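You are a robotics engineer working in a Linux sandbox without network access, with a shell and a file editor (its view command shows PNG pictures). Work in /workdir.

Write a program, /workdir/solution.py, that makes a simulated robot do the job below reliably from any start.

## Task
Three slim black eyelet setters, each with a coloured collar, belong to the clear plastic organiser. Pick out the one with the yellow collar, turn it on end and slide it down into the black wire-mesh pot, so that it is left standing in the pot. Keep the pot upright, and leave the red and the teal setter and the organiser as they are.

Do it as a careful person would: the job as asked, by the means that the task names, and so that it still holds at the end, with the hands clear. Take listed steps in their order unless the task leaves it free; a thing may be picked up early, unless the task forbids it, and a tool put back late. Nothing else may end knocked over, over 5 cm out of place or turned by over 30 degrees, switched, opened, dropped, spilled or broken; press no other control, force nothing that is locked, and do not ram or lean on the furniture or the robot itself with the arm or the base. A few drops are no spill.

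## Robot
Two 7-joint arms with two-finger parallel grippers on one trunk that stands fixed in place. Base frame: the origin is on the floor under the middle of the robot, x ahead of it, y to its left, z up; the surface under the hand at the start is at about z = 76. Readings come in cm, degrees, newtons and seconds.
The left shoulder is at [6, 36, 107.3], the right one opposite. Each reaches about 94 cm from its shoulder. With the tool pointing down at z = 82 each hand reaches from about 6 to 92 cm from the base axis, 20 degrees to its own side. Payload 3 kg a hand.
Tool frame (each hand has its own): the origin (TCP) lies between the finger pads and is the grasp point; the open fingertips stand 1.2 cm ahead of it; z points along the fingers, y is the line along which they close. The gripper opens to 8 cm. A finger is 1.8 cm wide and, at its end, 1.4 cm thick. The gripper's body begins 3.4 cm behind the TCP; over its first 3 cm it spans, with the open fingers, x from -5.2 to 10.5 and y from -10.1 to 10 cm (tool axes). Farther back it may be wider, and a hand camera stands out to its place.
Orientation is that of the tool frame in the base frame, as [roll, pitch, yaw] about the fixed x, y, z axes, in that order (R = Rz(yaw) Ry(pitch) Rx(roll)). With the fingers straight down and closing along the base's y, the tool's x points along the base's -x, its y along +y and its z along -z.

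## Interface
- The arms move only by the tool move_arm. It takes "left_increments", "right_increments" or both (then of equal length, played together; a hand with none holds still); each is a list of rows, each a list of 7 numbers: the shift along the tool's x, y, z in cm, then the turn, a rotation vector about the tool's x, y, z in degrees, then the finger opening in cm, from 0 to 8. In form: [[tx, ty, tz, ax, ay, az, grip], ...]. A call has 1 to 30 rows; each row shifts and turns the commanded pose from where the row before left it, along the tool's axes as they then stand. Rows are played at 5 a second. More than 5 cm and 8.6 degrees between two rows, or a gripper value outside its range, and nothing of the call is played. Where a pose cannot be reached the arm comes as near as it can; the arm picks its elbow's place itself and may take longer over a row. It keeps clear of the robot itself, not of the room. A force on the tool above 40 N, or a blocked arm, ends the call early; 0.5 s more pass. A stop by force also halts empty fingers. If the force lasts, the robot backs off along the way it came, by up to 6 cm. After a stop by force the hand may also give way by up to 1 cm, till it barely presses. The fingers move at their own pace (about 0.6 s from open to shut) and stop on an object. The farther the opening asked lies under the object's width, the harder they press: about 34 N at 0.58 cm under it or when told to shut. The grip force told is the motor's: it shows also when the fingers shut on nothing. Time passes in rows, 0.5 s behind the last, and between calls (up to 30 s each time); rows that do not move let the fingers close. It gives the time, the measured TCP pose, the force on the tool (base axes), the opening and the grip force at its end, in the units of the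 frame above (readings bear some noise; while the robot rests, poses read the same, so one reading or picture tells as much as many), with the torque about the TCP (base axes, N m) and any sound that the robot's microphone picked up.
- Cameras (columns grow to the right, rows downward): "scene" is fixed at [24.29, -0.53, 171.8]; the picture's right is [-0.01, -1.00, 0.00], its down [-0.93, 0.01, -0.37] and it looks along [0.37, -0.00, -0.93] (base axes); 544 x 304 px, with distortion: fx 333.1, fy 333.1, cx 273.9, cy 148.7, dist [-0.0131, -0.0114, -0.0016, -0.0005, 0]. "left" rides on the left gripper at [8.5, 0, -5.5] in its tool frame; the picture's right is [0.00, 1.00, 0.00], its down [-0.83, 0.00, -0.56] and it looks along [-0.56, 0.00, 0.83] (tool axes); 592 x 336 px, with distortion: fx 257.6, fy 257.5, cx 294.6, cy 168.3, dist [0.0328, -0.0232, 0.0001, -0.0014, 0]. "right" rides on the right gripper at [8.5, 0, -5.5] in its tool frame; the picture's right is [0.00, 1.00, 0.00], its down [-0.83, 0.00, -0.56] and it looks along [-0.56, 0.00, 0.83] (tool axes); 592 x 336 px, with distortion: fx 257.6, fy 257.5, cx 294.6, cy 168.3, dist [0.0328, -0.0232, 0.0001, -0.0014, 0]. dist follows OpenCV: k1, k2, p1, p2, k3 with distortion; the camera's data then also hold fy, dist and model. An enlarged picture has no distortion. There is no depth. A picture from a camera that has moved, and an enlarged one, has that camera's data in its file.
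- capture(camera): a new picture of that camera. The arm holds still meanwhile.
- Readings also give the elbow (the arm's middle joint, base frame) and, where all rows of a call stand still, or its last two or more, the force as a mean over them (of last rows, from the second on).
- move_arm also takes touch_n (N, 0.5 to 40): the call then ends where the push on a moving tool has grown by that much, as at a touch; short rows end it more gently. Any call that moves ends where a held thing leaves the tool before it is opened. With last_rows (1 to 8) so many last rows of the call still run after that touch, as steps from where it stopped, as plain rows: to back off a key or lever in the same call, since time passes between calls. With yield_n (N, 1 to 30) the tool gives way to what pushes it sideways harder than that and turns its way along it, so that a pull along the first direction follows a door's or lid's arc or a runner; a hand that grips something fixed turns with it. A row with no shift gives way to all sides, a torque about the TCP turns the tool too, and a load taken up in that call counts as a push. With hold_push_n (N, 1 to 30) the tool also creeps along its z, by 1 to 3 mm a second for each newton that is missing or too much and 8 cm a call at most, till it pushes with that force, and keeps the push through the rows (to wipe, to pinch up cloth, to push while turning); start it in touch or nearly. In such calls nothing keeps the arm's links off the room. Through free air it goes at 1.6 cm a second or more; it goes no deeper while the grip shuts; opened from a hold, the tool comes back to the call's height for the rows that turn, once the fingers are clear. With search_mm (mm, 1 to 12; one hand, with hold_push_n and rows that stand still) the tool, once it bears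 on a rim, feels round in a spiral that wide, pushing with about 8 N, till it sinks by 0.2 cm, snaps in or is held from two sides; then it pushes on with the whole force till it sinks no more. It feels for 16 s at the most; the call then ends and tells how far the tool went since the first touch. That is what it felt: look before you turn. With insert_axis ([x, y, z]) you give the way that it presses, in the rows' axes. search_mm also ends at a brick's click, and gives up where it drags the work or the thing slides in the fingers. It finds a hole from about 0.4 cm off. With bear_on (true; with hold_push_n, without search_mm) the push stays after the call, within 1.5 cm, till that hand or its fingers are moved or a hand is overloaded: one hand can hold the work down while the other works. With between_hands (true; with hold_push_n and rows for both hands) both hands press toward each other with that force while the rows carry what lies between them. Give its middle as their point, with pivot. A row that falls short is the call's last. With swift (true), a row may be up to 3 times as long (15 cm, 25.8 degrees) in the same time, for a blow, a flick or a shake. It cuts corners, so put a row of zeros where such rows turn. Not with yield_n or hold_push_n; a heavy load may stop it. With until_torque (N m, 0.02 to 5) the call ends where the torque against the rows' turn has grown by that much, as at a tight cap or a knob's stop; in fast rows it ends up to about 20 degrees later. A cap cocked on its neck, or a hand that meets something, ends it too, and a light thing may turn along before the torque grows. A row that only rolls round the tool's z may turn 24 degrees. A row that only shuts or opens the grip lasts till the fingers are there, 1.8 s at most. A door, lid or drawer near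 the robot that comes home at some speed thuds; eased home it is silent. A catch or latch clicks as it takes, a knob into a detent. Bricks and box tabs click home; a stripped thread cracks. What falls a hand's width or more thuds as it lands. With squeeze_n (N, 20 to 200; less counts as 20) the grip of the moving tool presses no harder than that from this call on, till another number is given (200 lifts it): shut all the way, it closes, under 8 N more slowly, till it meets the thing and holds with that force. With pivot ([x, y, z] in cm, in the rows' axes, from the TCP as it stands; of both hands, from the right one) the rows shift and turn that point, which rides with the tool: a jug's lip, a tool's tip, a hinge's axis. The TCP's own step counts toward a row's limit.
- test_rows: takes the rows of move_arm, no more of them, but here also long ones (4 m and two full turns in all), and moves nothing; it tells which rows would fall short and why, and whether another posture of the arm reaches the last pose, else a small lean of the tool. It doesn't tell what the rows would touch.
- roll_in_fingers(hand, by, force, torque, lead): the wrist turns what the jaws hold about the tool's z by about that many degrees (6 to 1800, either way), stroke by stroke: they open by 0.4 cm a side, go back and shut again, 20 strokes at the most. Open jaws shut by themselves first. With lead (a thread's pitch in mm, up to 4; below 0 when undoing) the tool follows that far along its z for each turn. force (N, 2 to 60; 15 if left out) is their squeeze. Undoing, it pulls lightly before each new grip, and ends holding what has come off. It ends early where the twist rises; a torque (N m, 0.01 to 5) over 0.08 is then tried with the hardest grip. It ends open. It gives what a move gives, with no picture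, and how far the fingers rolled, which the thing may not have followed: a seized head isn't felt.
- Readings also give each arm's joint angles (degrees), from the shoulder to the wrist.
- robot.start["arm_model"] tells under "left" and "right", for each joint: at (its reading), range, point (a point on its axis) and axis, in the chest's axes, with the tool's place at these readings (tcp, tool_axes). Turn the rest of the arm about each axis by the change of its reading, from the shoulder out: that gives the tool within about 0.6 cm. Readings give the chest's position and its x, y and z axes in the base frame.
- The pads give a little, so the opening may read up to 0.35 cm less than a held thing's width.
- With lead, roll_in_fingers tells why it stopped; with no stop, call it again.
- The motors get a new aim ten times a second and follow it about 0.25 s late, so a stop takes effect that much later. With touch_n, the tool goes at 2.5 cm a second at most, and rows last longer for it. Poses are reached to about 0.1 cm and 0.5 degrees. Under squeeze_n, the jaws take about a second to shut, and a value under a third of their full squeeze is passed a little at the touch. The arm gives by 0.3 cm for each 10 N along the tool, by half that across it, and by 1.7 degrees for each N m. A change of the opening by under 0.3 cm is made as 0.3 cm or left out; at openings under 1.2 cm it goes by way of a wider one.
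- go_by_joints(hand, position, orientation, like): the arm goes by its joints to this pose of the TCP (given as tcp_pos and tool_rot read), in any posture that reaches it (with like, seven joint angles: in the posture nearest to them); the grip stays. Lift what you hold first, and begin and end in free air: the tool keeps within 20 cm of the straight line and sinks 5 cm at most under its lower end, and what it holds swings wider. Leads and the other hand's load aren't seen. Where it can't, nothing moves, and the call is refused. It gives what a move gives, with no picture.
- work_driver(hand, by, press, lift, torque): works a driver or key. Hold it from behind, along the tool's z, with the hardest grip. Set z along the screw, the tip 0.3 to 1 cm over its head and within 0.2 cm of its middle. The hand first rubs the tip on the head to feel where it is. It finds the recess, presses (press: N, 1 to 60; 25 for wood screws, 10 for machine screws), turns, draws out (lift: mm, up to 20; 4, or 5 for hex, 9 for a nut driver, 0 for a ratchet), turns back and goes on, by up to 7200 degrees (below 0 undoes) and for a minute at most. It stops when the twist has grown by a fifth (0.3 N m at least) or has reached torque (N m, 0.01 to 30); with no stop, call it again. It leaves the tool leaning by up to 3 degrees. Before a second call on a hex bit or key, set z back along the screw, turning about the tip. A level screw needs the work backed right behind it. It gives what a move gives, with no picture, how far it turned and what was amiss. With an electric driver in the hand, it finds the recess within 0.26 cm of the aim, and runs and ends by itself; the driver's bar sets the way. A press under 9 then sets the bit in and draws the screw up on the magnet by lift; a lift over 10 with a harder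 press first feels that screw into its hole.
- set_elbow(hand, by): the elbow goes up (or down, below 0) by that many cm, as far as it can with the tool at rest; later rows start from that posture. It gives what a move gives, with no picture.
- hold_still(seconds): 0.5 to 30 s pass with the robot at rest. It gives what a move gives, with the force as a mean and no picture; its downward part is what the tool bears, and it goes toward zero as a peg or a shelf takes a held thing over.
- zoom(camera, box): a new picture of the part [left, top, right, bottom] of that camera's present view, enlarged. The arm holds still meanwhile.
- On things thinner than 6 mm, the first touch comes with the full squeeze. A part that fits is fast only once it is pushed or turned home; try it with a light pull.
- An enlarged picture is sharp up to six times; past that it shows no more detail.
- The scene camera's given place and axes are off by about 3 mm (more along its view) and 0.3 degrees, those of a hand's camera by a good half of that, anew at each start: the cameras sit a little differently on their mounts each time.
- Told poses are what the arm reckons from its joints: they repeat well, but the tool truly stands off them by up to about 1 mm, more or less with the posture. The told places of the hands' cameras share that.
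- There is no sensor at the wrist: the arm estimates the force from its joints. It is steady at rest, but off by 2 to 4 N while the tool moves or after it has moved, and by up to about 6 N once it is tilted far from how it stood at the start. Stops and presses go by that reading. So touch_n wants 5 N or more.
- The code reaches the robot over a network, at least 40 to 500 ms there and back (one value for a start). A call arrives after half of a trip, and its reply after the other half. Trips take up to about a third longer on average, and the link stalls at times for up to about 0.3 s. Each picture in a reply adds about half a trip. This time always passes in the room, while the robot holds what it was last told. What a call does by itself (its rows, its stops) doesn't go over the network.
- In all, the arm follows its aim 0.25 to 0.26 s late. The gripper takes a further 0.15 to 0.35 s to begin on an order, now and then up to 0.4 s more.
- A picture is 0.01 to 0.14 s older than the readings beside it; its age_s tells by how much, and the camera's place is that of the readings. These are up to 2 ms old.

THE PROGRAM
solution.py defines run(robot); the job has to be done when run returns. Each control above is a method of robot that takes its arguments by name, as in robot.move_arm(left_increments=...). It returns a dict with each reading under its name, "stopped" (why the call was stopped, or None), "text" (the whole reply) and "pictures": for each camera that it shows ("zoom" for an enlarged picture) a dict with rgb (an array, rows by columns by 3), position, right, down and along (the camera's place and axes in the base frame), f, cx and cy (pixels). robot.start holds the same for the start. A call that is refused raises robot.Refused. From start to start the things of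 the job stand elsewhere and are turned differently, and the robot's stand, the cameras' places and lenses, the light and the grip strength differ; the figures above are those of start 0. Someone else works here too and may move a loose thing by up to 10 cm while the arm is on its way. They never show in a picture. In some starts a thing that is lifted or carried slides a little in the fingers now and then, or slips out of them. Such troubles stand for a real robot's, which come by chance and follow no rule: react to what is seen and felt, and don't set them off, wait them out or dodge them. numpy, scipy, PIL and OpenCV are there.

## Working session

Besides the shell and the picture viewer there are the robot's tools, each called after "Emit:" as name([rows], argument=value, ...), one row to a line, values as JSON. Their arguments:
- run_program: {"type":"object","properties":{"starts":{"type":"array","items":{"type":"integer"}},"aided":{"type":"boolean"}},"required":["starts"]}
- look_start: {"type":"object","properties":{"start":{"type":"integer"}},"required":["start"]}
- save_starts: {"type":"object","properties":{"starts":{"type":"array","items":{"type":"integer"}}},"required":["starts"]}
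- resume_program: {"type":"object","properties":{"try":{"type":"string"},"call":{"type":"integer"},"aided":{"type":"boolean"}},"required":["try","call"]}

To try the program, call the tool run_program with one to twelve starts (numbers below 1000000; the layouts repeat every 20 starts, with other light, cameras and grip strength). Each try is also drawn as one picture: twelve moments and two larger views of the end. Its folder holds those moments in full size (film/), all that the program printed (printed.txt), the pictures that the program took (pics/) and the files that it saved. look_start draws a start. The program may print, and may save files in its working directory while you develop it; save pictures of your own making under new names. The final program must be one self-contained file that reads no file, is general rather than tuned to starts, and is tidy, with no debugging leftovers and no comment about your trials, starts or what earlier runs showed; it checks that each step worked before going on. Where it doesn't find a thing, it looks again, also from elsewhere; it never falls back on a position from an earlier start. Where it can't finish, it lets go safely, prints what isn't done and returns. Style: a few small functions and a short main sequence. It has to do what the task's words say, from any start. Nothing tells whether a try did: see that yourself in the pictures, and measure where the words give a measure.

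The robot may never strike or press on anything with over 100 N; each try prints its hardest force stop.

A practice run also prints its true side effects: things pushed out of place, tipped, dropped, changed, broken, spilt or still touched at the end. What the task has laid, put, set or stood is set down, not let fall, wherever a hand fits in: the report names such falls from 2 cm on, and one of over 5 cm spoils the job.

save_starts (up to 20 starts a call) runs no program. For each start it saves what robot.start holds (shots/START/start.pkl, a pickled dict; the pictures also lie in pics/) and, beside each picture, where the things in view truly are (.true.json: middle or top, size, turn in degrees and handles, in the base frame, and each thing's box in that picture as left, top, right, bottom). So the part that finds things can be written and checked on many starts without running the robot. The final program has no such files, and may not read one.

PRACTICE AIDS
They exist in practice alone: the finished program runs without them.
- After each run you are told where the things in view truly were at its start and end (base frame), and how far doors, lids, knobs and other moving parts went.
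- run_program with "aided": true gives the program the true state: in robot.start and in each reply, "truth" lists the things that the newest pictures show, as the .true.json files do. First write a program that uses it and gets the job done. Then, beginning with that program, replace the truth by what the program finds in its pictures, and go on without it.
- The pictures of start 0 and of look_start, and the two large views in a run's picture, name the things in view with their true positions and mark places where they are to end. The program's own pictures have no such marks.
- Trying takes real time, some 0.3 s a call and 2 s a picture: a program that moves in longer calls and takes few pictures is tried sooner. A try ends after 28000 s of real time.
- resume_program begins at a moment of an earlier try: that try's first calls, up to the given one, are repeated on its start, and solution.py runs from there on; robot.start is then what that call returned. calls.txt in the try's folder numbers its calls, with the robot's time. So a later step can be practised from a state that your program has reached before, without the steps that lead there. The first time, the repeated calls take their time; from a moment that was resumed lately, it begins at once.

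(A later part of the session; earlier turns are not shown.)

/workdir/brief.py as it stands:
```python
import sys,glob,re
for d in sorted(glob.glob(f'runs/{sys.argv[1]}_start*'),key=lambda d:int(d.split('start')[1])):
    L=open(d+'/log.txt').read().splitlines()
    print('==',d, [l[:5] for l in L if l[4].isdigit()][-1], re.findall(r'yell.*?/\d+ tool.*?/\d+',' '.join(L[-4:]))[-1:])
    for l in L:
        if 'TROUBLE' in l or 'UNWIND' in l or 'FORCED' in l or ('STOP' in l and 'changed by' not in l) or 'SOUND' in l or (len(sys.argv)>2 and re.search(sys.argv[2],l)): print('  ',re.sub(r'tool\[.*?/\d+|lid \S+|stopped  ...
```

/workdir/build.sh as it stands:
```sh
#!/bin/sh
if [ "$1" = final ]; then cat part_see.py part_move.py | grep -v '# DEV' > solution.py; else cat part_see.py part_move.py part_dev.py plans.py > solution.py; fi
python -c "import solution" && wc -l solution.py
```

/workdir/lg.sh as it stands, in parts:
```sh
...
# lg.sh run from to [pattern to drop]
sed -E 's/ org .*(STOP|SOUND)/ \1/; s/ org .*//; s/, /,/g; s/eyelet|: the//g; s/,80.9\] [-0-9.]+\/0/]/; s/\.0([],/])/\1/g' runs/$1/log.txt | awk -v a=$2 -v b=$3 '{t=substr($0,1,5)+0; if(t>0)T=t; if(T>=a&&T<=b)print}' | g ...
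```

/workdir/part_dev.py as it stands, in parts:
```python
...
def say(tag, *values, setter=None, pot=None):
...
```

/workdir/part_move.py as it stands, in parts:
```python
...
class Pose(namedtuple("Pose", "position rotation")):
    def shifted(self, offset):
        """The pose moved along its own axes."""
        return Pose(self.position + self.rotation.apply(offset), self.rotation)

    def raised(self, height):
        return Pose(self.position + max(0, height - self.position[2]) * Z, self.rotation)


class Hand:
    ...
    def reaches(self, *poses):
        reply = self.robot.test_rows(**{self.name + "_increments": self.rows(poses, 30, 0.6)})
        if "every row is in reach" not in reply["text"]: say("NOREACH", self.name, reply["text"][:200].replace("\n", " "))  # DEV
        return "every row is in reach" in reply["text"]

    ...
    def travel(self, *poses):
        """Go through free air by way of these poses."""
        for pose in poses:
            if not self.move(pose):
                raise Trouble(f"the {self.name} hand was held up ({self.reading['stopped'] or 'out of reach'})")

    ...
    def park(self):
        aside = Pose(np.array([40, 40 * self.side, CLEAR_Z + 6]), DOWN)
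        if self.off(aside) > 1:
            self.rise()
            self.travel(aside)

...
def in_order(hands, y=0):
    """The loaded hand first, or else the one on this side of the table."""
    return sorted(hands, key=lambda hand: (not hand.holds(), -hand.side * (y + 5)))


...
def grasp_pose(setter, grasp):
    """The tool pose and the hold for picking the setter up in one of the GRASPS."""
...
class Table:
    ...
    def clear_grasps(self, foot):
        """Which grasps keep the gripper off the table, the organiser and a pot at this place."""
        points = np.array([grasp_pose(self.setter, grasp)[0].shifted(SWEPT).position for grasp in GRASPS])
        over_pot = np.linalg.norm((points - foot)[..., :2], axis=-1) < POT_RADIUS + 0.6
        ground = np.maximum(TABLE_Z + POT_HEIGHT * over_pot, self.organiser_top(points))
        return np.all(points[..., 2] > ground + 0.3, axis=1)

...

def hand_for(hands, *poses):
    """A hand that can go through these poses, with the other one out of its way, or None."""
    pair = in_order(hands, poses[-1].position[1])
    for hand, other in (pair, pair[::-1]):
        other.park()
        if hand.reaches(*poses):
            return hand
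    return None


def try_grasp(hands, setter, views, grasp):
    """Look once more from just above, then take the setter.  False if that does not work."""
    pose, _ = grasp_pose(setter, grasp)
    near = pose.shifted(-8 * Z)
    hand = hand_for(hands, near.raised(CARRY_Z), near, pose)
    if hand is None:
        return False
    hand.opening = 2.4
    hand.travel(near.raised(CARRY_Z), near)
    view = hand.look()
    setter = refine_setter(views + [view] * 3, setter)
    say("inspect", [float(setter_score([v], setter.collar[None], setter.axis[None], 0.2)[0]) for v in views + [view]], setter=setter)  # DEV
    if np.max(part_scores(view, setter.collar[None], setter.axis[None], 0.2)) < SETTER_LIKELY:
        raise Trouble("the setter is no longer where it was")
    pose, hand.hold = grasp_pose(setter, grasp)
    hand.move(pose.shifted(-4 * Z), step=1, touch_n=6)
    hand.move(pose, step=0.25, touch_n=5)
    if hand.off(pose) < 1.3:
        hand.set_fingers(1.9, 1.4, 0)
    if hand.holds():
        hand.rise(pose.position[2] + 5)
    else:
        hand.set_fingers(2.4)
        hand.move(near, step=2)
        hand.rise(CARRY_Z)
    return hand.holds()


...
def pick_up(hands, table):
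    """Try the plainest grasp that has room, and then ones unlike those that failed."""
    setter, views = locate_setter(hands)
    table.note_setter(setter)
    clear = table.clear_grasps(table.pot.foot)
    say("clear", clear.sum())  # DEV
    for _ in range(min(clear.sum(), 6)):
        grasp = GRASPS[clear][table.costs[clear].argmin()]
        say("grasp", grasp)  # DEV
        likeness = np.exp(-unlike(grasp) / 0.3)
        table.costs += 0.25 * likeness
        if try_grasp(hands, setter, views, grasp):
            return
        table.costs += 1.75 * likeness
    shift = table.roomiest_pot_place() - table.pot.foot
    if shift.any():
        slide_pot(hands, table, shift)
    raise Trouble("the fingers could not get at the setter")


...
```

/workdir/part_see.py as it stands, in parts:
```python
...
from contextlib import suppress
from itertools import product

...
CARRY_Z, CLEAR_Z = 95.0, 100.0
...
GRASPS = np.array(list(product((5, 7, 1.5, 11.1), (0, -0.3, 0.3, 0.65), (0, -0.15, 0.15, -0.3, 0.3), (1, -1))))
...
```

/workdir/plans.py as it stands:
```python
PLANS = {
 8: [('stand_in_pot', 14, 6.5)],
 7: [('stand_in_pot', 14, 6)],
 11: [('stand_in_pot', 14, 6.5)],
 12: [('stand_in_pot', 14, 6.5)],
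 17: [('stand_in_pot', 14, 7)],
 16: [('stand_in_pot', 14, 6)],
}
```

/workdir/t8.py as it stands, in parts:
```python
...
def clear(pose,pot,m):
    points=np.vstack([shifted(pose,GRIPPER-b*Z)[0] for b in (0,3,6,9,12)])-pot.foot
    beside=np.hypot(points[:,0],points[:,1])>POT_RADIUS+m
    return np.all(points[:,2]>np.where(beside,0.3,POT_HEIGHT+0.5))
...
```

View /workdir/runs/019_start41/film.png

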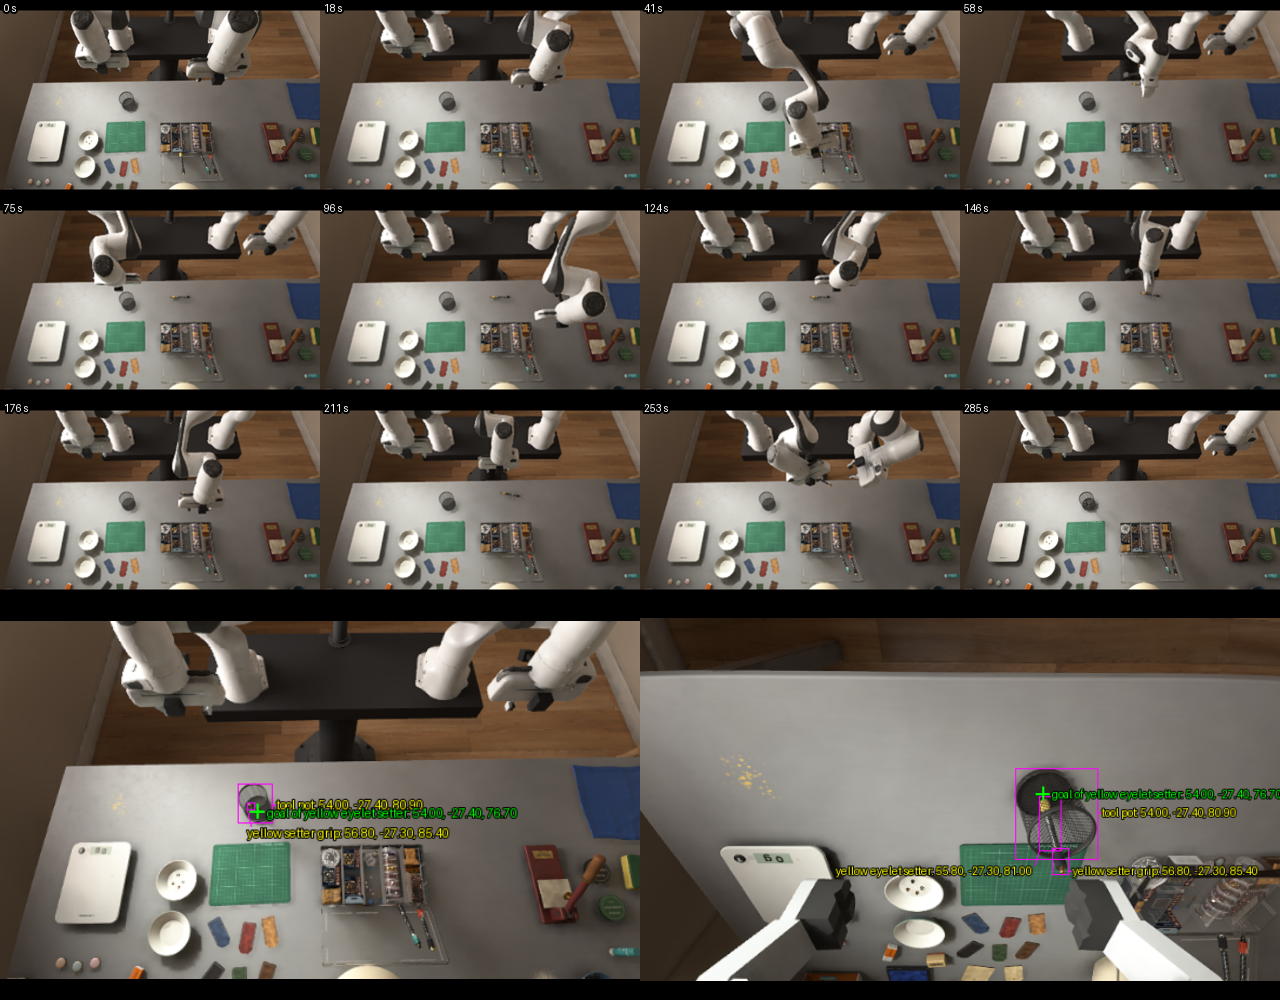

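```bash
cd /workdir && python - <<'E'
s=open('part_move.py').read()
def rep(a,b):
    global s
    assert s.count(a)==1,(a,s.count(a))
    s=s.replace(a,b)
a=s.index('def hand_for('); b=s.index('    hand.opening = 2.4\n')
s=s[:a]+'''def approach(setter, grasp):
    """The poses high above a grasp, just short of it, and at it."""
    pose, _ = grasp_pose(setter, grasp)
    return pose.shifted(-8 * Z).raised(CARRY_Z), pose.shifted(-8 * Z), pose


def possible_grasps(hands, table):
    """Yields the grasps that have room, the most promising first, each with a hand that reaches it."""
    untried = table.clear_grasps(table.pot.foot)
    say("clear", untried.sum())  # DEV
    while untried.any():
        best = np.where(untried, table.costs, np.inf).argmin()
        untried[best] = False
        poses = approach(table.setter, GRASPS[best])
        pair = in_order(hands, poses[-1].position[1])
        for hand, other in (pair, pair[::-1]):
            other.park()
            if hand.reaches(*poses):
                yield hand, GRASPS[best]
                break


def try_grasp(hand, setter, views, grasp):
    """Look once more from just above, then take the setter.  False if that does not work."""
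    above, near, _ = approach(setter, grasp)
'''+s[b:]
rep("    hand.travel(near.raised(CARRY_Z), near)\n","    hand.travel(above, near)\n")
rep('''    clear = table.clear_grasps(table.pot.foot)
    say("clear", clear.sum())  # DEV
    for _ in range(min(clear.sum(), 6)):
        grasp = GRASPS[clear][table.costs[clear].argmin()]
''','''    for hand, grasp in islice(possible_grasps(hands, table), 6):
''')
rep("if try_grasp(hands, setter, views, grasp):","if try_grasp(hand, setter, views, grasp):")
open('part_move.py','w').write(s)
s=open('part_see.py').read()
rep("from itertools import product","from itertools import islice, product")
open('part_see.py','w').write(s)
E
./build.sh
```

```text
790 solution.py
```

Emit:
run_program(starts=[41,61,81,74,94,46,47,48,49,51], aided=true)

```text
start 41: the program ran to its end; ended at 103 s after 67 calls; force stops 0; side effects: none; picture: runs/020_start41/film.png
truly, at the start (base frame, cm): yellow eyelet setter middle [86.5, 1.2, 84.0], turned -90.0 degrees; tool pot middle [54.0, -27.4, 80.9], turned -34.0 degrees; gem jar lid middle [67.9, 10.3, 78.2], turned -90.0 degrees; purple gem jar middle [69.2, 10.3, 78.2], turned -90.0 degrees; setting mat middle [73.0, -28.5, 76.1], turned -88.0 degrees; topaz gem jar middle [71.2, 10.3, 78.2], turned -90.0 degrees; torn envelope middle [69.7, 16.0, 78.2], turned -90.0 degrees; amber gem jar middle [73.2, 10.3, 78.2], turned -90.0 degrees; green button middle [69.9, 18.2, 77.4], turned -70.0 degrees; letter charm middle [68.3, 6.6, 76.3], turned -90.0 degrees; maroon button middle [71.0, 18.2, 77.4], turned -70.0 degrees; brad box middle [69.9, 16.2, 76.7], turned -90.0 degrees; mauve gem jar middle [75.2, 10.3, 78.2], turned -90.0 degrees; ribbon slide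 middle [70.7, 4.8, 76.3], turned -90.0 degrees; bead organiser middle [75.1, 5.0, 78.7], turned -90.0 degrees; gold star snap box middle [70.7, -0.5, 77.3], turned -91.0 degrees
truly, at the end (base frame, cm): yellow eyelet setter middle [55.8, -27.3, 81.0], turned -175.0 degrees; tool pot middle [54.0, -27.4, 80.9], turned -34.0 degrees; yellow setter grip middle [56.8, -27.3, 85.4], slid to -0.0 (shut 0.0, open 4.0)
truly, parts that move: yellow setter grip slides from 0 (shut) to 40 (open) mm: -0 at the start, -0 to 0.3 on the way, -0 at the end; organiser lid turns from 0 (shut) to 144 (open) degrees: 144.1 at the start, 144.1 to 144.4 on the way, 144.4 at the end; teal setter grip slides from 0 (shut) to 40 (open) mm: -0 at the start, -0 to -0 on the way, -0 at the end; red setter grip slides from 0 (shut) to 40 (open) mm: -0 at the start, -0 to -0 on the way, -0 at the end
Done.

start 61: the program ran to its end; ended at 99 s after 66 calls; force stops 0; side effects: none; picture: runs/020_start61/film.png
truly, at the start (base frame, cm): yellow eyelet setter middle [86.5, 1.2, 84.0], turned -90.0 degrees; tool pot middle [54.0, -27.4, 80.9], turned -34.0 degrees; gem jar lid middle [67.9, 10.3, 78.2], turned -90.0 degrees; torn envelope middle [69.7, 16.0, 78.2], turned -90.0 degrees; purple gem jar middle [69.2, 10.3, 78.2], turned -90.0 degrees; topaz gem jar middle [71.2, 10.3, 78.2], turned -90.0 degrees; green button middle [69.9, 18.2, 77.4], turned -70.0 degrees; maroon button middle [71.0, 18.2, 77.4], turned -70.0 degrees; amber gem jar middle [73.2, 10.3, 78.2], turned -90.0 degrees; brad box middle [69.9, 16.2, 76.7], turned -90.0 degrees; teal setter grip middle [85.5, 11.5, 83.3], slid to -0.0 (shut 0.0, open 4.0); red eyelet setter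 middle [87.4, 15.9, 84.2], turned -90.0 degrees; mauve gem jar middle [75.2, 10.3, 78.2], turned -90.0 degrees; teal eyelet setter middle [89.3, 12.4, 85.8], turned 99.0 degrees; red setter grip middle [91.0, 15.9, 86.8], slid to -0.0 (shut 0.0, open 4.0); rose gem jar middle [77.2, 10.3, 78.2], turned -90.0 degrees
truly, at the end (base frame, cm): yellow eyelet setter middle [55.7, -27.1, 81.0], turned -172.0 degrees; tool pot middle [54.0, -27.4, 80.9], turned -34.0 degrees; yellow setter grip middle [56.8, -27.0, 85.4], slid to -0.0 (shut 0.0, open 4.0)
truly, parts that move: teal setter grip slides from 0 (shut) to 40 (open) mm: -0 at the start, -0 to -0 on the way, -0 at the end; red setter grip slides from 0 (shut) to 40 (open) mm: -0 at the start, -0 to -0 on the way, -0 at the end; yellow setter grip slides from 0 (shut) to 40 (open) mm: -0 at the start, -0 to 0.3 on the way, -0 at the end; organiser lid turns from 0 (shut) to 144 (open) degrees: 144.1 at the start, 144.1 to 146.9 on the way, 146.9 at the end
Done.

start 81: the program ran to its end; ended at 107 s after 63 calls; force stops 0; side effects: none; picture: runs/020_start81/film.png
truly, at the start (base frame, cm): yellow eyelet setter middle [86.5, 1.2, 84.0], turned -90.0 degrees; tool pot middle [54.0, -27.4, 80.9], turned -34.0 degrees
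truly, at the end (base frame, cm): yellow eyelet setter middle [55.7, -27.4, 81.0], turned 178.0 degrees; tool pot middle [54.0, -27.4, 80.9], turned -34.0 degrees; yellow setter grip middle [56.8, -27.3, 85.3], slid to -0.0 (shut 0.0, open 4.0)
truly, parts that move: yellow setter grip slides from 0 (shut) to 40 (open) mm: -0 at the start, -0 to 0.2 on the way, -0 at the end; organiser lid turns from 0 (shut) to 144 (open) degrees: 144.1 at the start, 144.1 to 144.2 on the way, 144.2 at the end; teal setter grip slides from 0 (shut) to 40 (open) mm: -0 at the start, -0 to -0 on the way, -0 at the end; red setter grip slides from 0 (shut) to 40 (open) mm: -0 at the start, -0 to -0 on the way, -0 at the end
Done.

start 74: the program ran to its end; ended at 124 s after 67 calls; force stops 0; side effects: none; picture: runs/020_start74/film.png
truly, at the start (base frame, cm): yellow eyelet setter middle [86.5, 1.2, 84.0], turned -90.0 degrees; tool pot middle [48.7, -20.6, 80.9], turned 165.0 degrees; torn envelope middle [69.7, 16.0, 78.2], turned -90.0 degrees; gem jar lid middle [67.9, 10.3, 78.2], turned -90.0 degrees; green button middle [69.9, 18.2, 77.4], turned -70.0 degrees; purple gem jar middle [69.2, 10.3, 78.2], turned -90.0 degrees; maroon button middle [71.0, 18.2, 77.4], turned -70.0 degrees; brad box middle [69.9, 16.2, 76.7], turned -90.0 degrees; topaz gem jar middle [71.2, 10.3, 78.2], turned -90.0 degrees; amber gem jar middle [73.2, 10.3, 78.2], turned -90.0 degrees; letter charm middle [68.3, 6.6, 76.3], turned -90.0 degrees; mauve gem jar middle [75.2, 10.3, 78.2], turned -90.0 degrees; seed bead bag middle [78.4, 16.2, 78.8], turned -90.0 degrees; ribbon slide middle [70.7, 4.8, 76.3], turned -90.0 degrees; rose gem jar middle [77.2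, 10.3, 78.2], turned -90.0 degrees; leaf charm packet middle [77.5, 16.1, 76.8], turned -90.0 degrees
truly, at the end (base frame, cm): yellow eyelet setter middle [50.6, -20.5, 81.0], turned -177.0 degrees; tool pot middle [48.7, -20.6, 80.9], turned 165.0 degrees; yellow setter grip middle [51.6, -20.5, 85.4], slid to -0.0 (shut 0.0, open 4.0)
truly, parts that move: yellow setter grip slides from 0 (shut) to 40 (open) mm: -0 at the start, -0 to 0.3 on the way, -0 at the end; organiser lid turns from 0 (shut) to 144 (open) degrees: 144.1 at the start, 144.1 to 146.4 on the way, 146.4 at the end; teal setter grip slides from 0 (shut) to 40 (open) mm: -0 at the start, -0 to -0 on the way, -0 at the end; red setter grip slides from 0 (shut) to 40 (open) mm: -0 at the start, -0 to -0 on the way, -0 at the end
Done.

start 94: the program ran to its end; ended at 124 s after 63 calls; force stops 0; side effects: none; picture: runs/020_start94/film.png
truly, at the start (base frame, cm): yellow eyelet setter middle [86.5, 1.2, 84.0], turned -90.0 degrees; tool pot middle [48.7, -20.6, 80.9], turned 165.0 degrees; teal eyelet setter middle [89.3, 12.3, 85.8], turned 99.0 degrees; red eyelet setter middle [87.4, 15.8, 84.2], turned -90.0 degrees; red setter grip middle [91.0, 15.9, 86.8], slid to -0.0 (shut 0.0, open 4.0); teal setter grip middle [85.5, 11.5, 83.3], slid to -0.0 (shut 0.0, open 4.0); torn envelope middle [69.7, 16.0, 78.2], turned -90.0 degrees; gem jar lid middle [67.9, 10.3, 78.2], turned -90.0 degrees; purple gem jar middle [69.2, 10.3, 78.2], turned -90.0 degrees; topaz gem jar middle [71.2, 10.3, 78.2], turned -90.0 degrees; green button middle [69.9, 18.2, 77.4], turned -70.0 degrees; maroon button middle [71.0, 18.1, 77.4], turned -70.0 degrees;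 amber gem jar middle [73.2, 10.3, 78.2], turned -90.0 degrees; mauve gem jar middle [75.2, 10.3, 78.2], turned -90.0 degrees; brad box middle [69.9, 16.2, 76.7], turned -90.0 degrees; seed bead bag middle [78.4, 16.2, 78.8], turned -90.0 degrees
truly, at the end (base frame, cm): yellow eyelet setter middle [50.5, -20.6, 81.0], turned -180.0 degrees; tool pot middle [48.7, -20.6, 80.9], turned 165.0 degrees; yellow setter grip middle [51.5, -20.6, 85.4], slid to -0.0 (shut 0.0, open 4.0)
truly, parts that move: red setter grip slides from 0 (shut) to 40 (open) mm: -0 at the start, -0 to -0 on the way, -0 at the end; teal setter grip slides from 0 (shut) to 40 (open) mm: -0 at the start, -0 to -0 on the way, -0 at the end; yellow setter grip slides from 0 (shut) to 40 (open) mm: -0 at the start, -0 to 0.2 on the way, -0 at the end; organiser lid turns from 0 (shut) to 144 (open) degrees: 144.1 at the start, 144.1 to 144.2 on the way, 144.2 at the end
Done.

start 46: the program ran to its end; ended at 109 s after 64 calls; force stops 0; side effects: none; picture: runs/020_start46/film.png
truly, at the start (base frame, cm): yellow eyelet setter middle [76.5, 6.2, 84.0], turned -90.0 degrees; tool pot middle [49.9, -3.5, 80.9], turned 158.0 degrees; gem jar lid middle [57.9, 15.3, 78.2], turned -90.0 degrees; purple gem jar middle [59.2, 15.3, 78.2], turned -90.0 degrees; torn envelope middle [59.7, 21.0, 78.2], turned -90.0 degrees; topaz gem jar middle [61.2, 15.3, 78.2], turned -90.0 degrees; amber gem jar middle [63.2, 15.3, 78.2], turned -90.0 degrees; green button middle [59.9, 23.2, 77.4], turned -70.0 degrees; maroon button middle [61.0, 23.1, 77.4], turned -70.0 degrees; brad box middle [60.0, 21.2, 76.7], turned -90.0 degrees; letter charm middle [58.3,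 11.6, 76.3], turned -90.0 degrees; mauve gem jar middle [65.2, 15.3, 78.2], turned -90.0 degrees; eyelet pot lid middle [59.9, -1.1, 78.8], turned -90.0 degrees; ribbon slide middle [60.7, 9.8, 76.3], turned -90.0 degrees; bead organiser middle [65.1, 10.0, 78.7], turned -90.0 degrees; rose gem jar middle [67.2, 15.3, 78.2], turned -90.0 degrees
truly, at the end (base frame, cm): yellow eyelet setter middle [51.6, -3.3, 81.0], turned -180.0 degrees; tool pot middle [49.9, -3.5, 80.9], turned 158.0 degrees; eyelet dish middle [65.0, -43.0, 77.2], turned -90.0 degrees; green button middle [59.9, 23.2, 77.4], turned -70.0 degrees; torn envelope middle [59.7, 21.0, 78.2], turned -90.0 degrees; maroon button middle [61.0, 23.1, 77.4], turned -70.0 degrees; brad box middle [59.9, 21.2, 76.7], turned -90.0 degrees; setting mat middle [63.0, -23.5, 76.1], turned -89.0 degrees; gem jar lid middle [57.9, 15.3, 78.2], turned -90.0 degrees; purple gem jar middle [59.2, 15.3, 78.2], turned -90.0 degrees; topaz gem jar middle [61.2, 15.3, 78.2], turned -90.0 degrees; amber gem jar middle [63.2, 15.3, 78.2], turned -90.0 degrees; yellow setter grip middle [52.7, -3.0, 85.3], slid to -0.0 (shut 0.0, open 4.0); seed bead bag middle [68.4, 21.2, 78.8], turned -90.0 degrees; leaf charm packet middle [67.5, 21.1, 76.8], turned -90.0 degrees; letter charm middle [58.3, 11.6, 76.3], turned -90.0 degrees
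truly, parts that move: press lever turns from -48 (shut) to 1 (open) degrees: -48 at the start, -48 to -48 on the way, -48 at the end; teal setter grip slides from 0 (shut) to 40 (open) mm: -0 at the start, -0 to -0 on the way, -0 at the end; yellow setter grip slides from 0 (shut) to 40 (open) mm: -0 at the start, -0 to -0 on the way, -0 at the end; organiser lid turns from 0 (shut) to 144 (open) degrees: 144.1 at the start, 144.1 to 144.3 on the way, 144.3 at the end; red setter grip slides from 0 (shut) to 40 (open) mm: -0 at the start, -0 to -0 on the way, -0 at the end
Done.

start 47: the program ran to its end; ended at 104 s after 63 calls; force stops 0; side effects: none; picture: runs/020_start47/film.png
truly, at the start (base frame, cm): yellow eyelet setter middle [81.5, 1.2, 84.0], turned -90.0 degrees; tool pot middle [49.5, -12.0, 80.9], turned 61.0 degrees; torn envelope middle [64.7, 16.0, 78.2], turned -90.0 degrees; gem jar lid middle [62.9, 10.3, 78.2], turned -90.0 degrees; purple gem jar middle [64.2, 10.3, 78.2], turned -90.0 degrees; topaz gem jar middle [66.2, 10.3, 78.2], turned -90.0 degrees; green button middle [64.9, 18.2, 77.4], turned -70.0 degrees; maroon button middle [66.0, 18.1, 77.4], turned -70.0 degrees; black button middle [67.1, 18.1, 77.3], turned -70.0 degrees; amber gem jar middle [68.2, 10.3, 78.2], turned -90.0 degrees; teal setter grip middle [80.5, 11.5, 83.3], slid to -0.0 (shut 0.0, open 4.0); red eyelet setter middle [82.4, 15.8, 84.2], turned -90.0 degrees; brad box middle [64.9, 16.2, 76.7], turned -90.0 degrees; teal eyelet setter middle [84.3, 12.3, 85.8], turned 99.0 degrees; mauve gem jar middle [70.2, 10.3, 78.2], turned -90.0 degrees; red setter grip middle [86.0, 15.9, 86.8], slid to -0.0 (shut 0.0, open 4.0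)
truly, at the end (base frame, cm): yellow eyelet setter middle [51.5, -12.1, 81.0], turned 178.0 degrees; tool pot middle [49.5, -12.0, 80.9], turned 61.0 degrees; yellow setter grip middle [52.4, -12.2, 85.4], slid to -0.0 (shut 0.0, open 4.0); press lever middle [75.1, 54.0, 90.2], turned to -48.0 degrees (shut -48.0, open 1.0); eyelet dish middle [70.0, -48.0, 77.2], turned -90.0 degrees; setting mat middle [68.0, -28.5, 76.1], turned -89.0 degrees; torn envelope middle [64.7, 16.0, 78.2], turned -90.0 degrees
truly, parts that move: teal setter grip slides from 0 (shut) to 40 (open) mm: -0 at the start, -0 to -0 on the way, -0 at the end; red setter grip slides from 0 (shut) to 40 (open) mm: -0 at the start, -0 to -0 on the way, -0 at the end; press lever turns from -48 (shut) to 1 (open) degrees: -48 at the start, -48 to -48 on the way, -48 at the end; yellow setter grip slides from 0 (shut) to 40 (open) mm: -0 at the start, -0 to 0.2 on the way, -0 at the end; organiser lid turns from 0 (shut) to 144 (open) degrees: 144.1 at the start, 144.1 to 144.3 on the way, 144.3 at the end
Done.

start 48: the program ran to its end; ended at 109 s after 63 calls; force stops 0; side effects: none; picture: runs/020_start48/film.png
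truly, at the start (base frame, cm): yellow eyelet setter middle [81.5, 1.2, 84.0], turned -90.0 degrees; tool pot middle [43.1, -13.8, 80.9], turned 76.0 degrees; red eyelet setter middle [82.4, 15.9, 84.2], turned -90.0 degrees; torn envelope middle [64.7, 16.0, 78.2], turned -90.0 degrees; red setter grip middle [86.0, 15.9, 86.8], slid to -0.0 (shut 0.0, open 4.0); maroon button middle [66.0, 18.2, 77.4], turned -70.0 degrees; green button middle [64.9, 18.2, 77.4], turned -70.0 degrees; brass button middle [63.6, 17.5, 77.4], turned -70.0 degrees; black button middle [67.1, 18.2, 77.3], turned -70.0 degrees; teal eyelet setter middle [84.3, 12.4, 85.8], turned 99.0 degrees; teal setter grip middle [80.5, 11.5, 83.3], slid to -0.0 (shut 0.0, open 4.0); brad box middle [64.9, 16.2, 76.7], turned -90.0 degrees; seed bead bag middle [73.4, 16.2, 78.8], turned -90.0 degrees; purple gem jar middle [64.2, 10.3, 78.2], turned -90.0 degrees; gem jar lid middle [62.9, 10.3, 78.2], turned -90.0 degrees; topaz gem jar middle [66.2, 10.3, 78.2], turned -90.0 degrees
truly, at the end (base frame, cm): yellow eyelet setter middle [44.6, -13.7, 80.9], turned 178.0 degrees; tool pot middle [43.2, -13.8, 80.9], turned 76.0 degrees; yellow setter grip middle [45.8, -13.6, 85.3], slid to -0.0 (shut 0.0, open 4.0); eyelet dish middle [70.0, -48.0, 77.2], turned -90.0 degrees; setting mat middle [68.0, -28.5, 76.1], turned -88.0 degrees; torn envelope middle [64.7, 16.0, 78.2], turned -90.0 degrees
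truly, parts that move: red setter grip slides from 0 (shut) to 40 (open) mm: -0 at the start, -0 to -0 on the way, -0 at the end; teal setter grip slides from 0 (shut) to 40 (open) mm: -0 at the start, -0 to -0 on the way, -0 at the end; press lever turns from -48 (shut) to 1 (open) degrees: -48 at the start, -48 to -48 on the way, -48 at the end; yellow setter grip slides from 0 (shut) to 40 (open) mm: -0 at the start, -0 to 0.2 on the way, -0 at the end; organiser lid turns from 0 (shut) to 144 (open) degrees: 144.1 at the start, 144.1 to 144.6 on the way, 144.6 at the end
Done.

start 49: the program ran to its end; ended at 97 s after 62 calls; force stops 0; side effects: none; picture: runs/020_start49/film.png
truly, at the start (base frame, cm): yellow eyelet setter middle [81.5, 6.2, 84.0], turned -90.0 degrees; tool pot middle [43.4, -13.8, 80.9], turned 162.0 degrees; torn envelope middle [64.7, 21.0, 78.2], turned -90.0 degrees; gem jar lid middle [62.9, 15.3, 78.2], turned -90.0 degrees; purple gem jar middle [64.2, 15.3, 78.2], turned -90.0 degrees; grey button middle [64.1, 23.4, 77.3], turned -70.0 degrees; green button middle [64.9, 23.2, 77.4], turned -70.0 degrees; topaz gem jar middle [66.2, 15.3, 78.2], turned -90.0 degrees; maroon button middle [66.0, 23.2, 77.4], turned -70.0 degrees; black button middle [67.1, 23.2, 77.3], turned -70.0 degrees; brad box middle [64.9, 21.2, 76.7], turned -90.0 degrees; amber gem jar middle [68.2, 15.3, 78.2], turned -90.0 degrees; mauve gem jar middle [70.2, 15.3, 78.2], turned -90.0 degrees; teal setter grip middle [80.5, 16.5, 83.3], slid to -0.0 (shut 0.0, open 4.0); rose gem jar middle [72.2, 15.3, 78.2], turned -90.0 degrees; seed bead bag middle [73.4, 21.2, 78.8], turned -90.0 degrees
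truly, at the end (base frame, cm): yellow eyelet setter middle [45.2, -13.6, 81.0], turned 180.0 degrees; tool pot middle [43.4, -13.8, 80.9], turned 162.0 degrees; yellow setter grip middle [46.2, -13.6, 85.4], slid to -0.0 (shut 0.0, open 4.0); torn envelope middle [64.7, 21.0, 78.2], turned -90.0 degrees; eyelet dish middle [70.0, -43.0, 77.2], turned -90.0 degrees; brad box middle [64.9, 21.2, 76.7], turned -90.0 degrees; gem jar lid middle [62.9, 15.3, 78.2], turned -90.0 degrees; setting mat middle [68.0, -23.5, 76.1], turned -88.0 degrees; purple gem jar middle [64.2, 15.3, 78.2], turned -90.0 degrees
truly, parts that move: teal setter grip slides from 0 (shut) to 40 (open) mm: -0 at the start, -0 to -0 on the way, -0 at the end; press lever turns from -48 (shut) to 1 (open) degrees: -48 at the start, -48 to -48 on the way, -48 at the end; yellow setter grip slides from 0 (shut) to 40 (open) mm: -0 at the start, -0 to 0.2 on the way, -0 at the end; organiser lid turns from 0 (shut) to 144 (open) degrees: 144.1 at the start, 144.1 to 144.4 on the way, 144.4 at the end; red setter grip slides from 0 (shut) to 40 (open) mm: -0 at the start, -0 to -0 on the way, -0 at the end
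Done.

start 51: the program ran to its end; ended at 396 s after 271 calls; force stops 0; side effects: setter small was pushed out of place; setter medium was pushed out of place; organiser lid was changed; picture: runs/020_start51/film.png
truly, at the start (base frame, cm): yellow eyelet setter middle [76.5, 1.2, 84.0], turned -90.0 degrees; tool pot middle [48.7, -14.6, 80.9], turned -18.0 degrees; red setter grip middle [81.0, 15.9, 86.8], slid to -0.0 (shut 0.0, open 4.0); red eyelet setter middle [77.4, 15.8, 84.2], turned -90.0 degrees; teal eyelet setter middle [79.3, 12.3, 85.8], turned 99.0 degrees; teal setter grip middle [75.5, 11.5, 83.3], slid to -0.0 (shut 0.0, open 4.0); setting mat middle [63.0, -28.5, 76.1], turned -89.0 degrees; torn envelope middle [59.7, 16.0, 78.2], turned -90.0 degrees; maroon button middle [61.0, 18.1, 77.4], turned -70.0 degrees; black button middle [62.1, 18.1, 77.3], turned -70.0 degrees; green button middle [59.9, 18.2, 77.4], turned -70.0 degrees; seed bead bag middle [68.4, 16.2, 78.8], turned -90.0 degrees; organiser lid middle [80.1, 4.9, 85.4], turned to 144.1 degrees (shut 0.0, open 144.0); topaz gem jar middle [61.2, 10.3, 78.2], turned -90.0 degrees; amber gem jar middle [63.2, 10.3, 78.2], turned -90.0 degrees; purple gem jar middle [59.2, 10.3, 78.2], turned -90.0 degrees
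truly, at the end (base frame, cm): yellow eyelet setter middle [78.5, 0.2, 79.8], turned -87.0 degrees; tool pot middle [48.7, -14.6, 80.9], turned -18.0 degrees; eyelet dish middle [65.0, -48.0, 77.2], turned -90.0 degrees; setting mat middle [63.0, -28.5, 76.1], turned -89.0 degrees; torn envelope middle [58.7, 16.4, 78.2], turned -94.0 degrees; brad box middle [58.9, 16.6, 76.7], turned -94.0 degrees; embossing press middle [67.7, 54.0, 79.2], turned -90.0 degrees; gem jar lid middle [56.6, 10.9, 78.2], turned -94.0 degrees; purple gem jar middle [57.9, 10.8, 78.2], turned -94.0 degrees
truly, parts that move: red setter grip slides from 0 (shut) to 40 (open) mm: -0 at the start, -0 to -0 on the way, -0 at the end; teal setter grip slides from 0 (shut) to 40 (open) mm: -0 at the start, -0 to -0 on the way, -0 at the end; organiser lid turns from 0 (shut) to 144 (open) degrees: 144.1 at the start, 144.1 to 190 on the way, 190 at the end; press lever turns from -48 (shut) to 1 (open) degrees: -48 at the start, -48 to -48 on the way, -48 at the end; yellow setter grip slides from 0 (shut) to 40 (open) mm: -0 at the start, -0 to -0 on the way, -0 at the end
Looking afresh: the setter slipped out of the fingers
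Looking afresh: the setter slipped out of the fingers
Looking afresh: the setter is no longer where it was
Looking afresh: the fingers could not get at the setter
Looking afresh: the fingers could not get at the setter
Looking afresh: the fingers could not get at the setter
Looking afresh: the fingers could not get at the setter
Looking afresh: the fingers could not get at the setter
Looking afresh: the fingers could not get at the setter
Looking afresh: the fingers could not get at the setter
Not done: the yellow setter was not seen standing in the pot, in the pot's own place.
```

```bash
cd /workdir && sed -E 's/ tool\[[^]]*\] \S+//; s/, /,/g; s/eyelet|: the//g; s/\.0([],/])/\1/g' runs/020_start51/log.txt | awk '{t=substr($0,1,5)+0; if(t>0)T=t; if(T>=28&&T<=215)print}' | grep -vE 'look|pot\?|verify|w 7\.9|w 8' | cut -c1-170; python brief.py 020 'grasp' | head -32
```

```text
 32.4 l move [73.2,1,94.9] err 0.10 0.5 w 2.34 yell[76.5,1.2,84] -90/57 org [65.1,5]-90.0
 33.4 l move [73.1,1.1,91.7] err 0.08 0.3 w 2.34 yell[76.5,1.2,84] -90/57 org [65.1,5]-90.0
      inspect [0.61,0.62,0.33,0.82] mid [76.8,1.1,83.7] ax [0.85,0.02,0.53] score 0.67 ERR ax 0.12 lat 0.43
 37.4 l move [75,1,88.1] err 0.05 0.2 w 2.34 yell[76.5,1.2,84] -90/57 org [65.1,5]-90.0
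 41.4 l move [76.7,1,84.6] err 0.10 0.2 w 2.34 yell[76.5,1.2,84] -90/57 org [65.1,5]-90.0
 43.3 l fingers [76.7,1,84.6] w 0.9 yell[76.5,1,84] -88/57 org [65,5]-90.0
 44.6 l move [76.8,1.1,89.3] err 0.24 0.1 w 0.0 yell[76.6,1.2,84.1] -118/57 STOP stopped in row 3 (left hand) held thing left the tool; the commanded pose is now the meas
      TROUBLE the setter slipped out of the fingers
 46.6 l move [76.8,1.2,100] err 0.05 0.0 w 0.0 yell[76.6,1.2,84.1] -118/57
 50.0 l move [40,39.9,105.9] err 0.13 0.5 w 0.0 yell[76.6,1.2,84.1] -118/57
      setter?  mid [76.7,1.1,83.8] ax [0.85,0.06,0.52] score 0.60 ERR ax -0.13 lat 0.33
      close [0.66,0.63,0.59] mid [76.7,1.1,83.8] ax [0.86,0.05,0.51] score 0.63 ERR ax -0.05 lat 0.31
      clear 59
      grasp [5,0,0,1]
 81.0 l move [73.3,0.9,95] err 0.05 0.2 w 2.43 yell[76.6,1.2,84.1] -118/57 org [65,5]-90.0
 81.9 l move [73.3,0.9,92] err 0.09 0.4 w 2.43 yell[76.6,1.2,84.1] -118/57 org [65,5]-90.0
      inspect [0.64,0.62,0.43,0.82] mid [76.8,1.2,83.9] ax [0.86,0.06,0.51] score 0.69 ERR ax 0.10 lat 0.26
 85.8 l move [75.1,1.1,88.3] err 0.09 0.4 w 2.43 yell[76.6,1.2,84.1] -118/57 org [65,5]-90.0
 89.6 l move [76.7,1.2,84.7] err 0.06 0.2 w 2.43 yell[76.7,1.3,84.1] -132/57 org [65,5]-90.0
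 91.4 l fingers [76.8,1.2,84.6] w 0.9 yell[76.6,1.2,84] -126/58 org [64.8,5.2]-90.0
 92.6 l move [76.7,1.2,89.7] err 0.07 0.1 w 0.0 yell[76.5,0.8,84] -82/59 STOP stopped in row 3 (left hand) held thing left the tool; the commanded pose is now the measure
      TROUBLE the setter slipped out of the fingers
 94.5 l move [76.7,1.2,100] err 0.04 0.0 w 0.0 yell[76.5,0.8,84] -82/59
 97.9 l move [40,39.9,106] err 0.07 0.1 w 0.0 yell[76.5,0.8,84] -82/59
      setter?  mid [76.6,0.7,83.6] ax [0.86,0.07,0.5] score 0.61 ERR ax -0.13 lat 0.47
      close [0.66,0.69,0.63] mid [76.7,0.7,83.7] ax [0.87,0.06,0.49] score 0.66 ERR ax -0.02 lat 0.35
      clear 55
      grasp [5,0,-0.15,1]
130.1 l move [73.3,1.8,95] err 0.10 0.2 w 2.37 yell[76.5,0.8,84] -82/59
131.0 l move [73.5,1.7,91.8] err 0.14 0.2 w 2.37 yell[76.5,0.8,84] -82/59
      inspect [0.64,0.64,0.51,0.82] mid [76.7,0.7,83.8] ax [0.86,0.06,0.5] score 0.71 ERR ax 0.07 lat 0.32
135.2 l move [75,1.3,88.2] err 0.09 0.3 w 2.37 yell[76.5,0.8,84] -82/59 org [64.8,5.2]-90.0
139.5 l move [76.6,0.8,84.7] err 0.15 0.4 w 2.37 yell[76.5,0.9,84] -87/59 org [64.7,5.2]-90.0 STOP stopped in row 17 (left hand) force on the tool changed by as much as w
141.3 l fingers [76.5,0.8,84.6] w 0.0 yell[78.5,0.2,79.8] -87/100 org [63.3,5.2]-94.0
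142.7 l fingers [76.5,0.8,84.6] w 2.4 yell[78.5,0.2,79.8] -87/100 org [63.3,5.2]-94.0
144.1 l move [73.4,1.7,91.7] err 0.06 0.3 w 2.4 yell[78.5,0.2,79.8] -87/100 org [63.3,5.2]-94.0
145.2 l move [73.4,1.8,95] err 0.11 0.1 w 2.4 yell[78.5,0.2,79.8] -87/100 org [63.3,5.2]-94.0
      grasp [5,0.3,0,1]
146.7 l move [75.8,0.6,95] err 0.08 0.1 w 2.4 yell[78.5,0.2,79.8] -87/100
147.6 l move [75.7,0.7,92.4] err 0.05 0.2 w 2.4 yell[78.5,0.2,79.8] -87/100 org [63.3,5.2]-94.0
      inspect [0.66,0.68,0.63,0.06] mid [76.7,0.7,83.7] ax [0.87,0.06,0.49] score 0.36 ERR ax 0.33 lat 4.33
      TROUBLE the setter is no longer where it was
150.7 l move [75.7,0.6,100] err 0.03 0.1 w 2.4 yell[78.5,0.2,79.8] -87/100
154.2 l move [40.1,40.1,106.1] err 0.21 0.5 w 2.4 yell[78.5,0.2,79.8] -87/100
      setter?  mid [78.9,0.1,79.2] ax [0.98,0.06,-0.2] score 0.50 ERR ax 0.47 lat 0.52
      close [0.47,0.52,0.56] mid [78.7,0.1,79.5] ax [0.98,0.06,-0.2] score 0.52 ERR ax 0.29 lat 0.30
      clear 0
      TROUBLE the fingers could not get at the setter
      setter?  mid [78.6,0.1,79.5] ax [0.98,0.07,-0.2] score 0.48 ERR ax 0.16 lat 0.31
      close [0.47,0.47,0.56] mid [78.6,0.1,79.5] ax [0.98,0.06,-0.2] score 0.50 ERR ax 0.18 lat 0.26
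      clear 0
      TROUBLE the fingers could not get at the setter
== runs/020_start41 103.0 ['yell[55.8, -27.3, 81.0] -175.0/13 tool[54.0, -27.4, 80.9] -34.0/0']
   grasp [5.0, 0.0, -0.15, 1.0]
== runs/020_start46 109.0 ['yell[51.6, -3.3, 81.0] -180.0/15 tool[49.9, -3.5, 80.9] 158.0/0']
   grasp [5.0, 0.0, 0.0, 1.0]
== runs/020_start47 103.6 ['yell[51.5, -12.1, 81.0] 178.0/12 tool[49.5, -12.0, 80.9] 61.0/0']
   grasp [5.0, 0.0, 0.0, 1.0]
== runs/020_start48 109.0 ['yell[44.6, -13.7, 80.9] 178.0/16 tool[43.2, -13.8, 80.9] 76.0/0']
   grasp [5.0, 0.0, 0.0, 1.0]
== runs/020_start49  96.5 ['yell[45.2, -13.6, 81.0] 180.0/13 tool[43.4, -13.8, 80.9] 162.0/0']
   grasp [5.0, 0.0, 0.0, 1.0]
== runs/020_start51 396.3 ['yell[78.5, 0.2, 79.8] -87.0/100 tool[48.7, -14.6, 80.9] -18.0/0']
   grasp [5.0, 0.0, 0.0, 1.0]
   44.6 l move [76.8, 1.1, 89.3] err 0.24 0.1 w 0.0 yell[76.6, 1.2, 84.1] -118.0/57  STOP row 3 (left hand): the held thing left the tool; the 
   TROUBLE the setter slipped out of the fingers
   grasp [5.0, 0.0, 0.0, 1.0]
   92.6 l move [76.7, 1.2, 89.7] err 0.07 0.1 w 0.0 yell[76.5, 0.8, 84.0] -82.0/59  STOP row 3 (left hand): the held thing left the tool; the c
   TROUBLE the setter slipped out of the fingers
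   grasp [5.0, 0.0, -0.15, 1.0]
   grasp [5.0, 0.3, 0.0, 1.0]
   TROUBLE the setter is no longer where it was
   TROUBLE the fingers could not get at the setter
   TROUBLE the fingers could not get at the setter
   TROUBLE the fingers could not get at the setter
   TROUBLE the fingers could not get at the setter
   TROUBLE the fingers could not get at the setter
   TROUBLE the fingers could not get at the setter
   TROUBLE the fingers could not get at the setter
== runs/020_start61  98.6 ['yell[55.7, -27.1, 81.0] -172.0/13 tool[54.0, -27.4, 80.9] -34.0/0']
   grasp [5.0, 0.0, -0.15, 1.0]
== runs/020_start74 123.4 ['yell[50.6, -20.5, 81.0] -177.0/12 tool[48.7, -20.6, 80.9] 165.0/0']
   grasp [5.0, 0.0, -0.15, 1.0]
== runs/020_start81 107.0 ['yell[55.7, -27.4, 81.0] 178.0/14 tool[54.0, -27.4, 80.9] -34.0/0']
```

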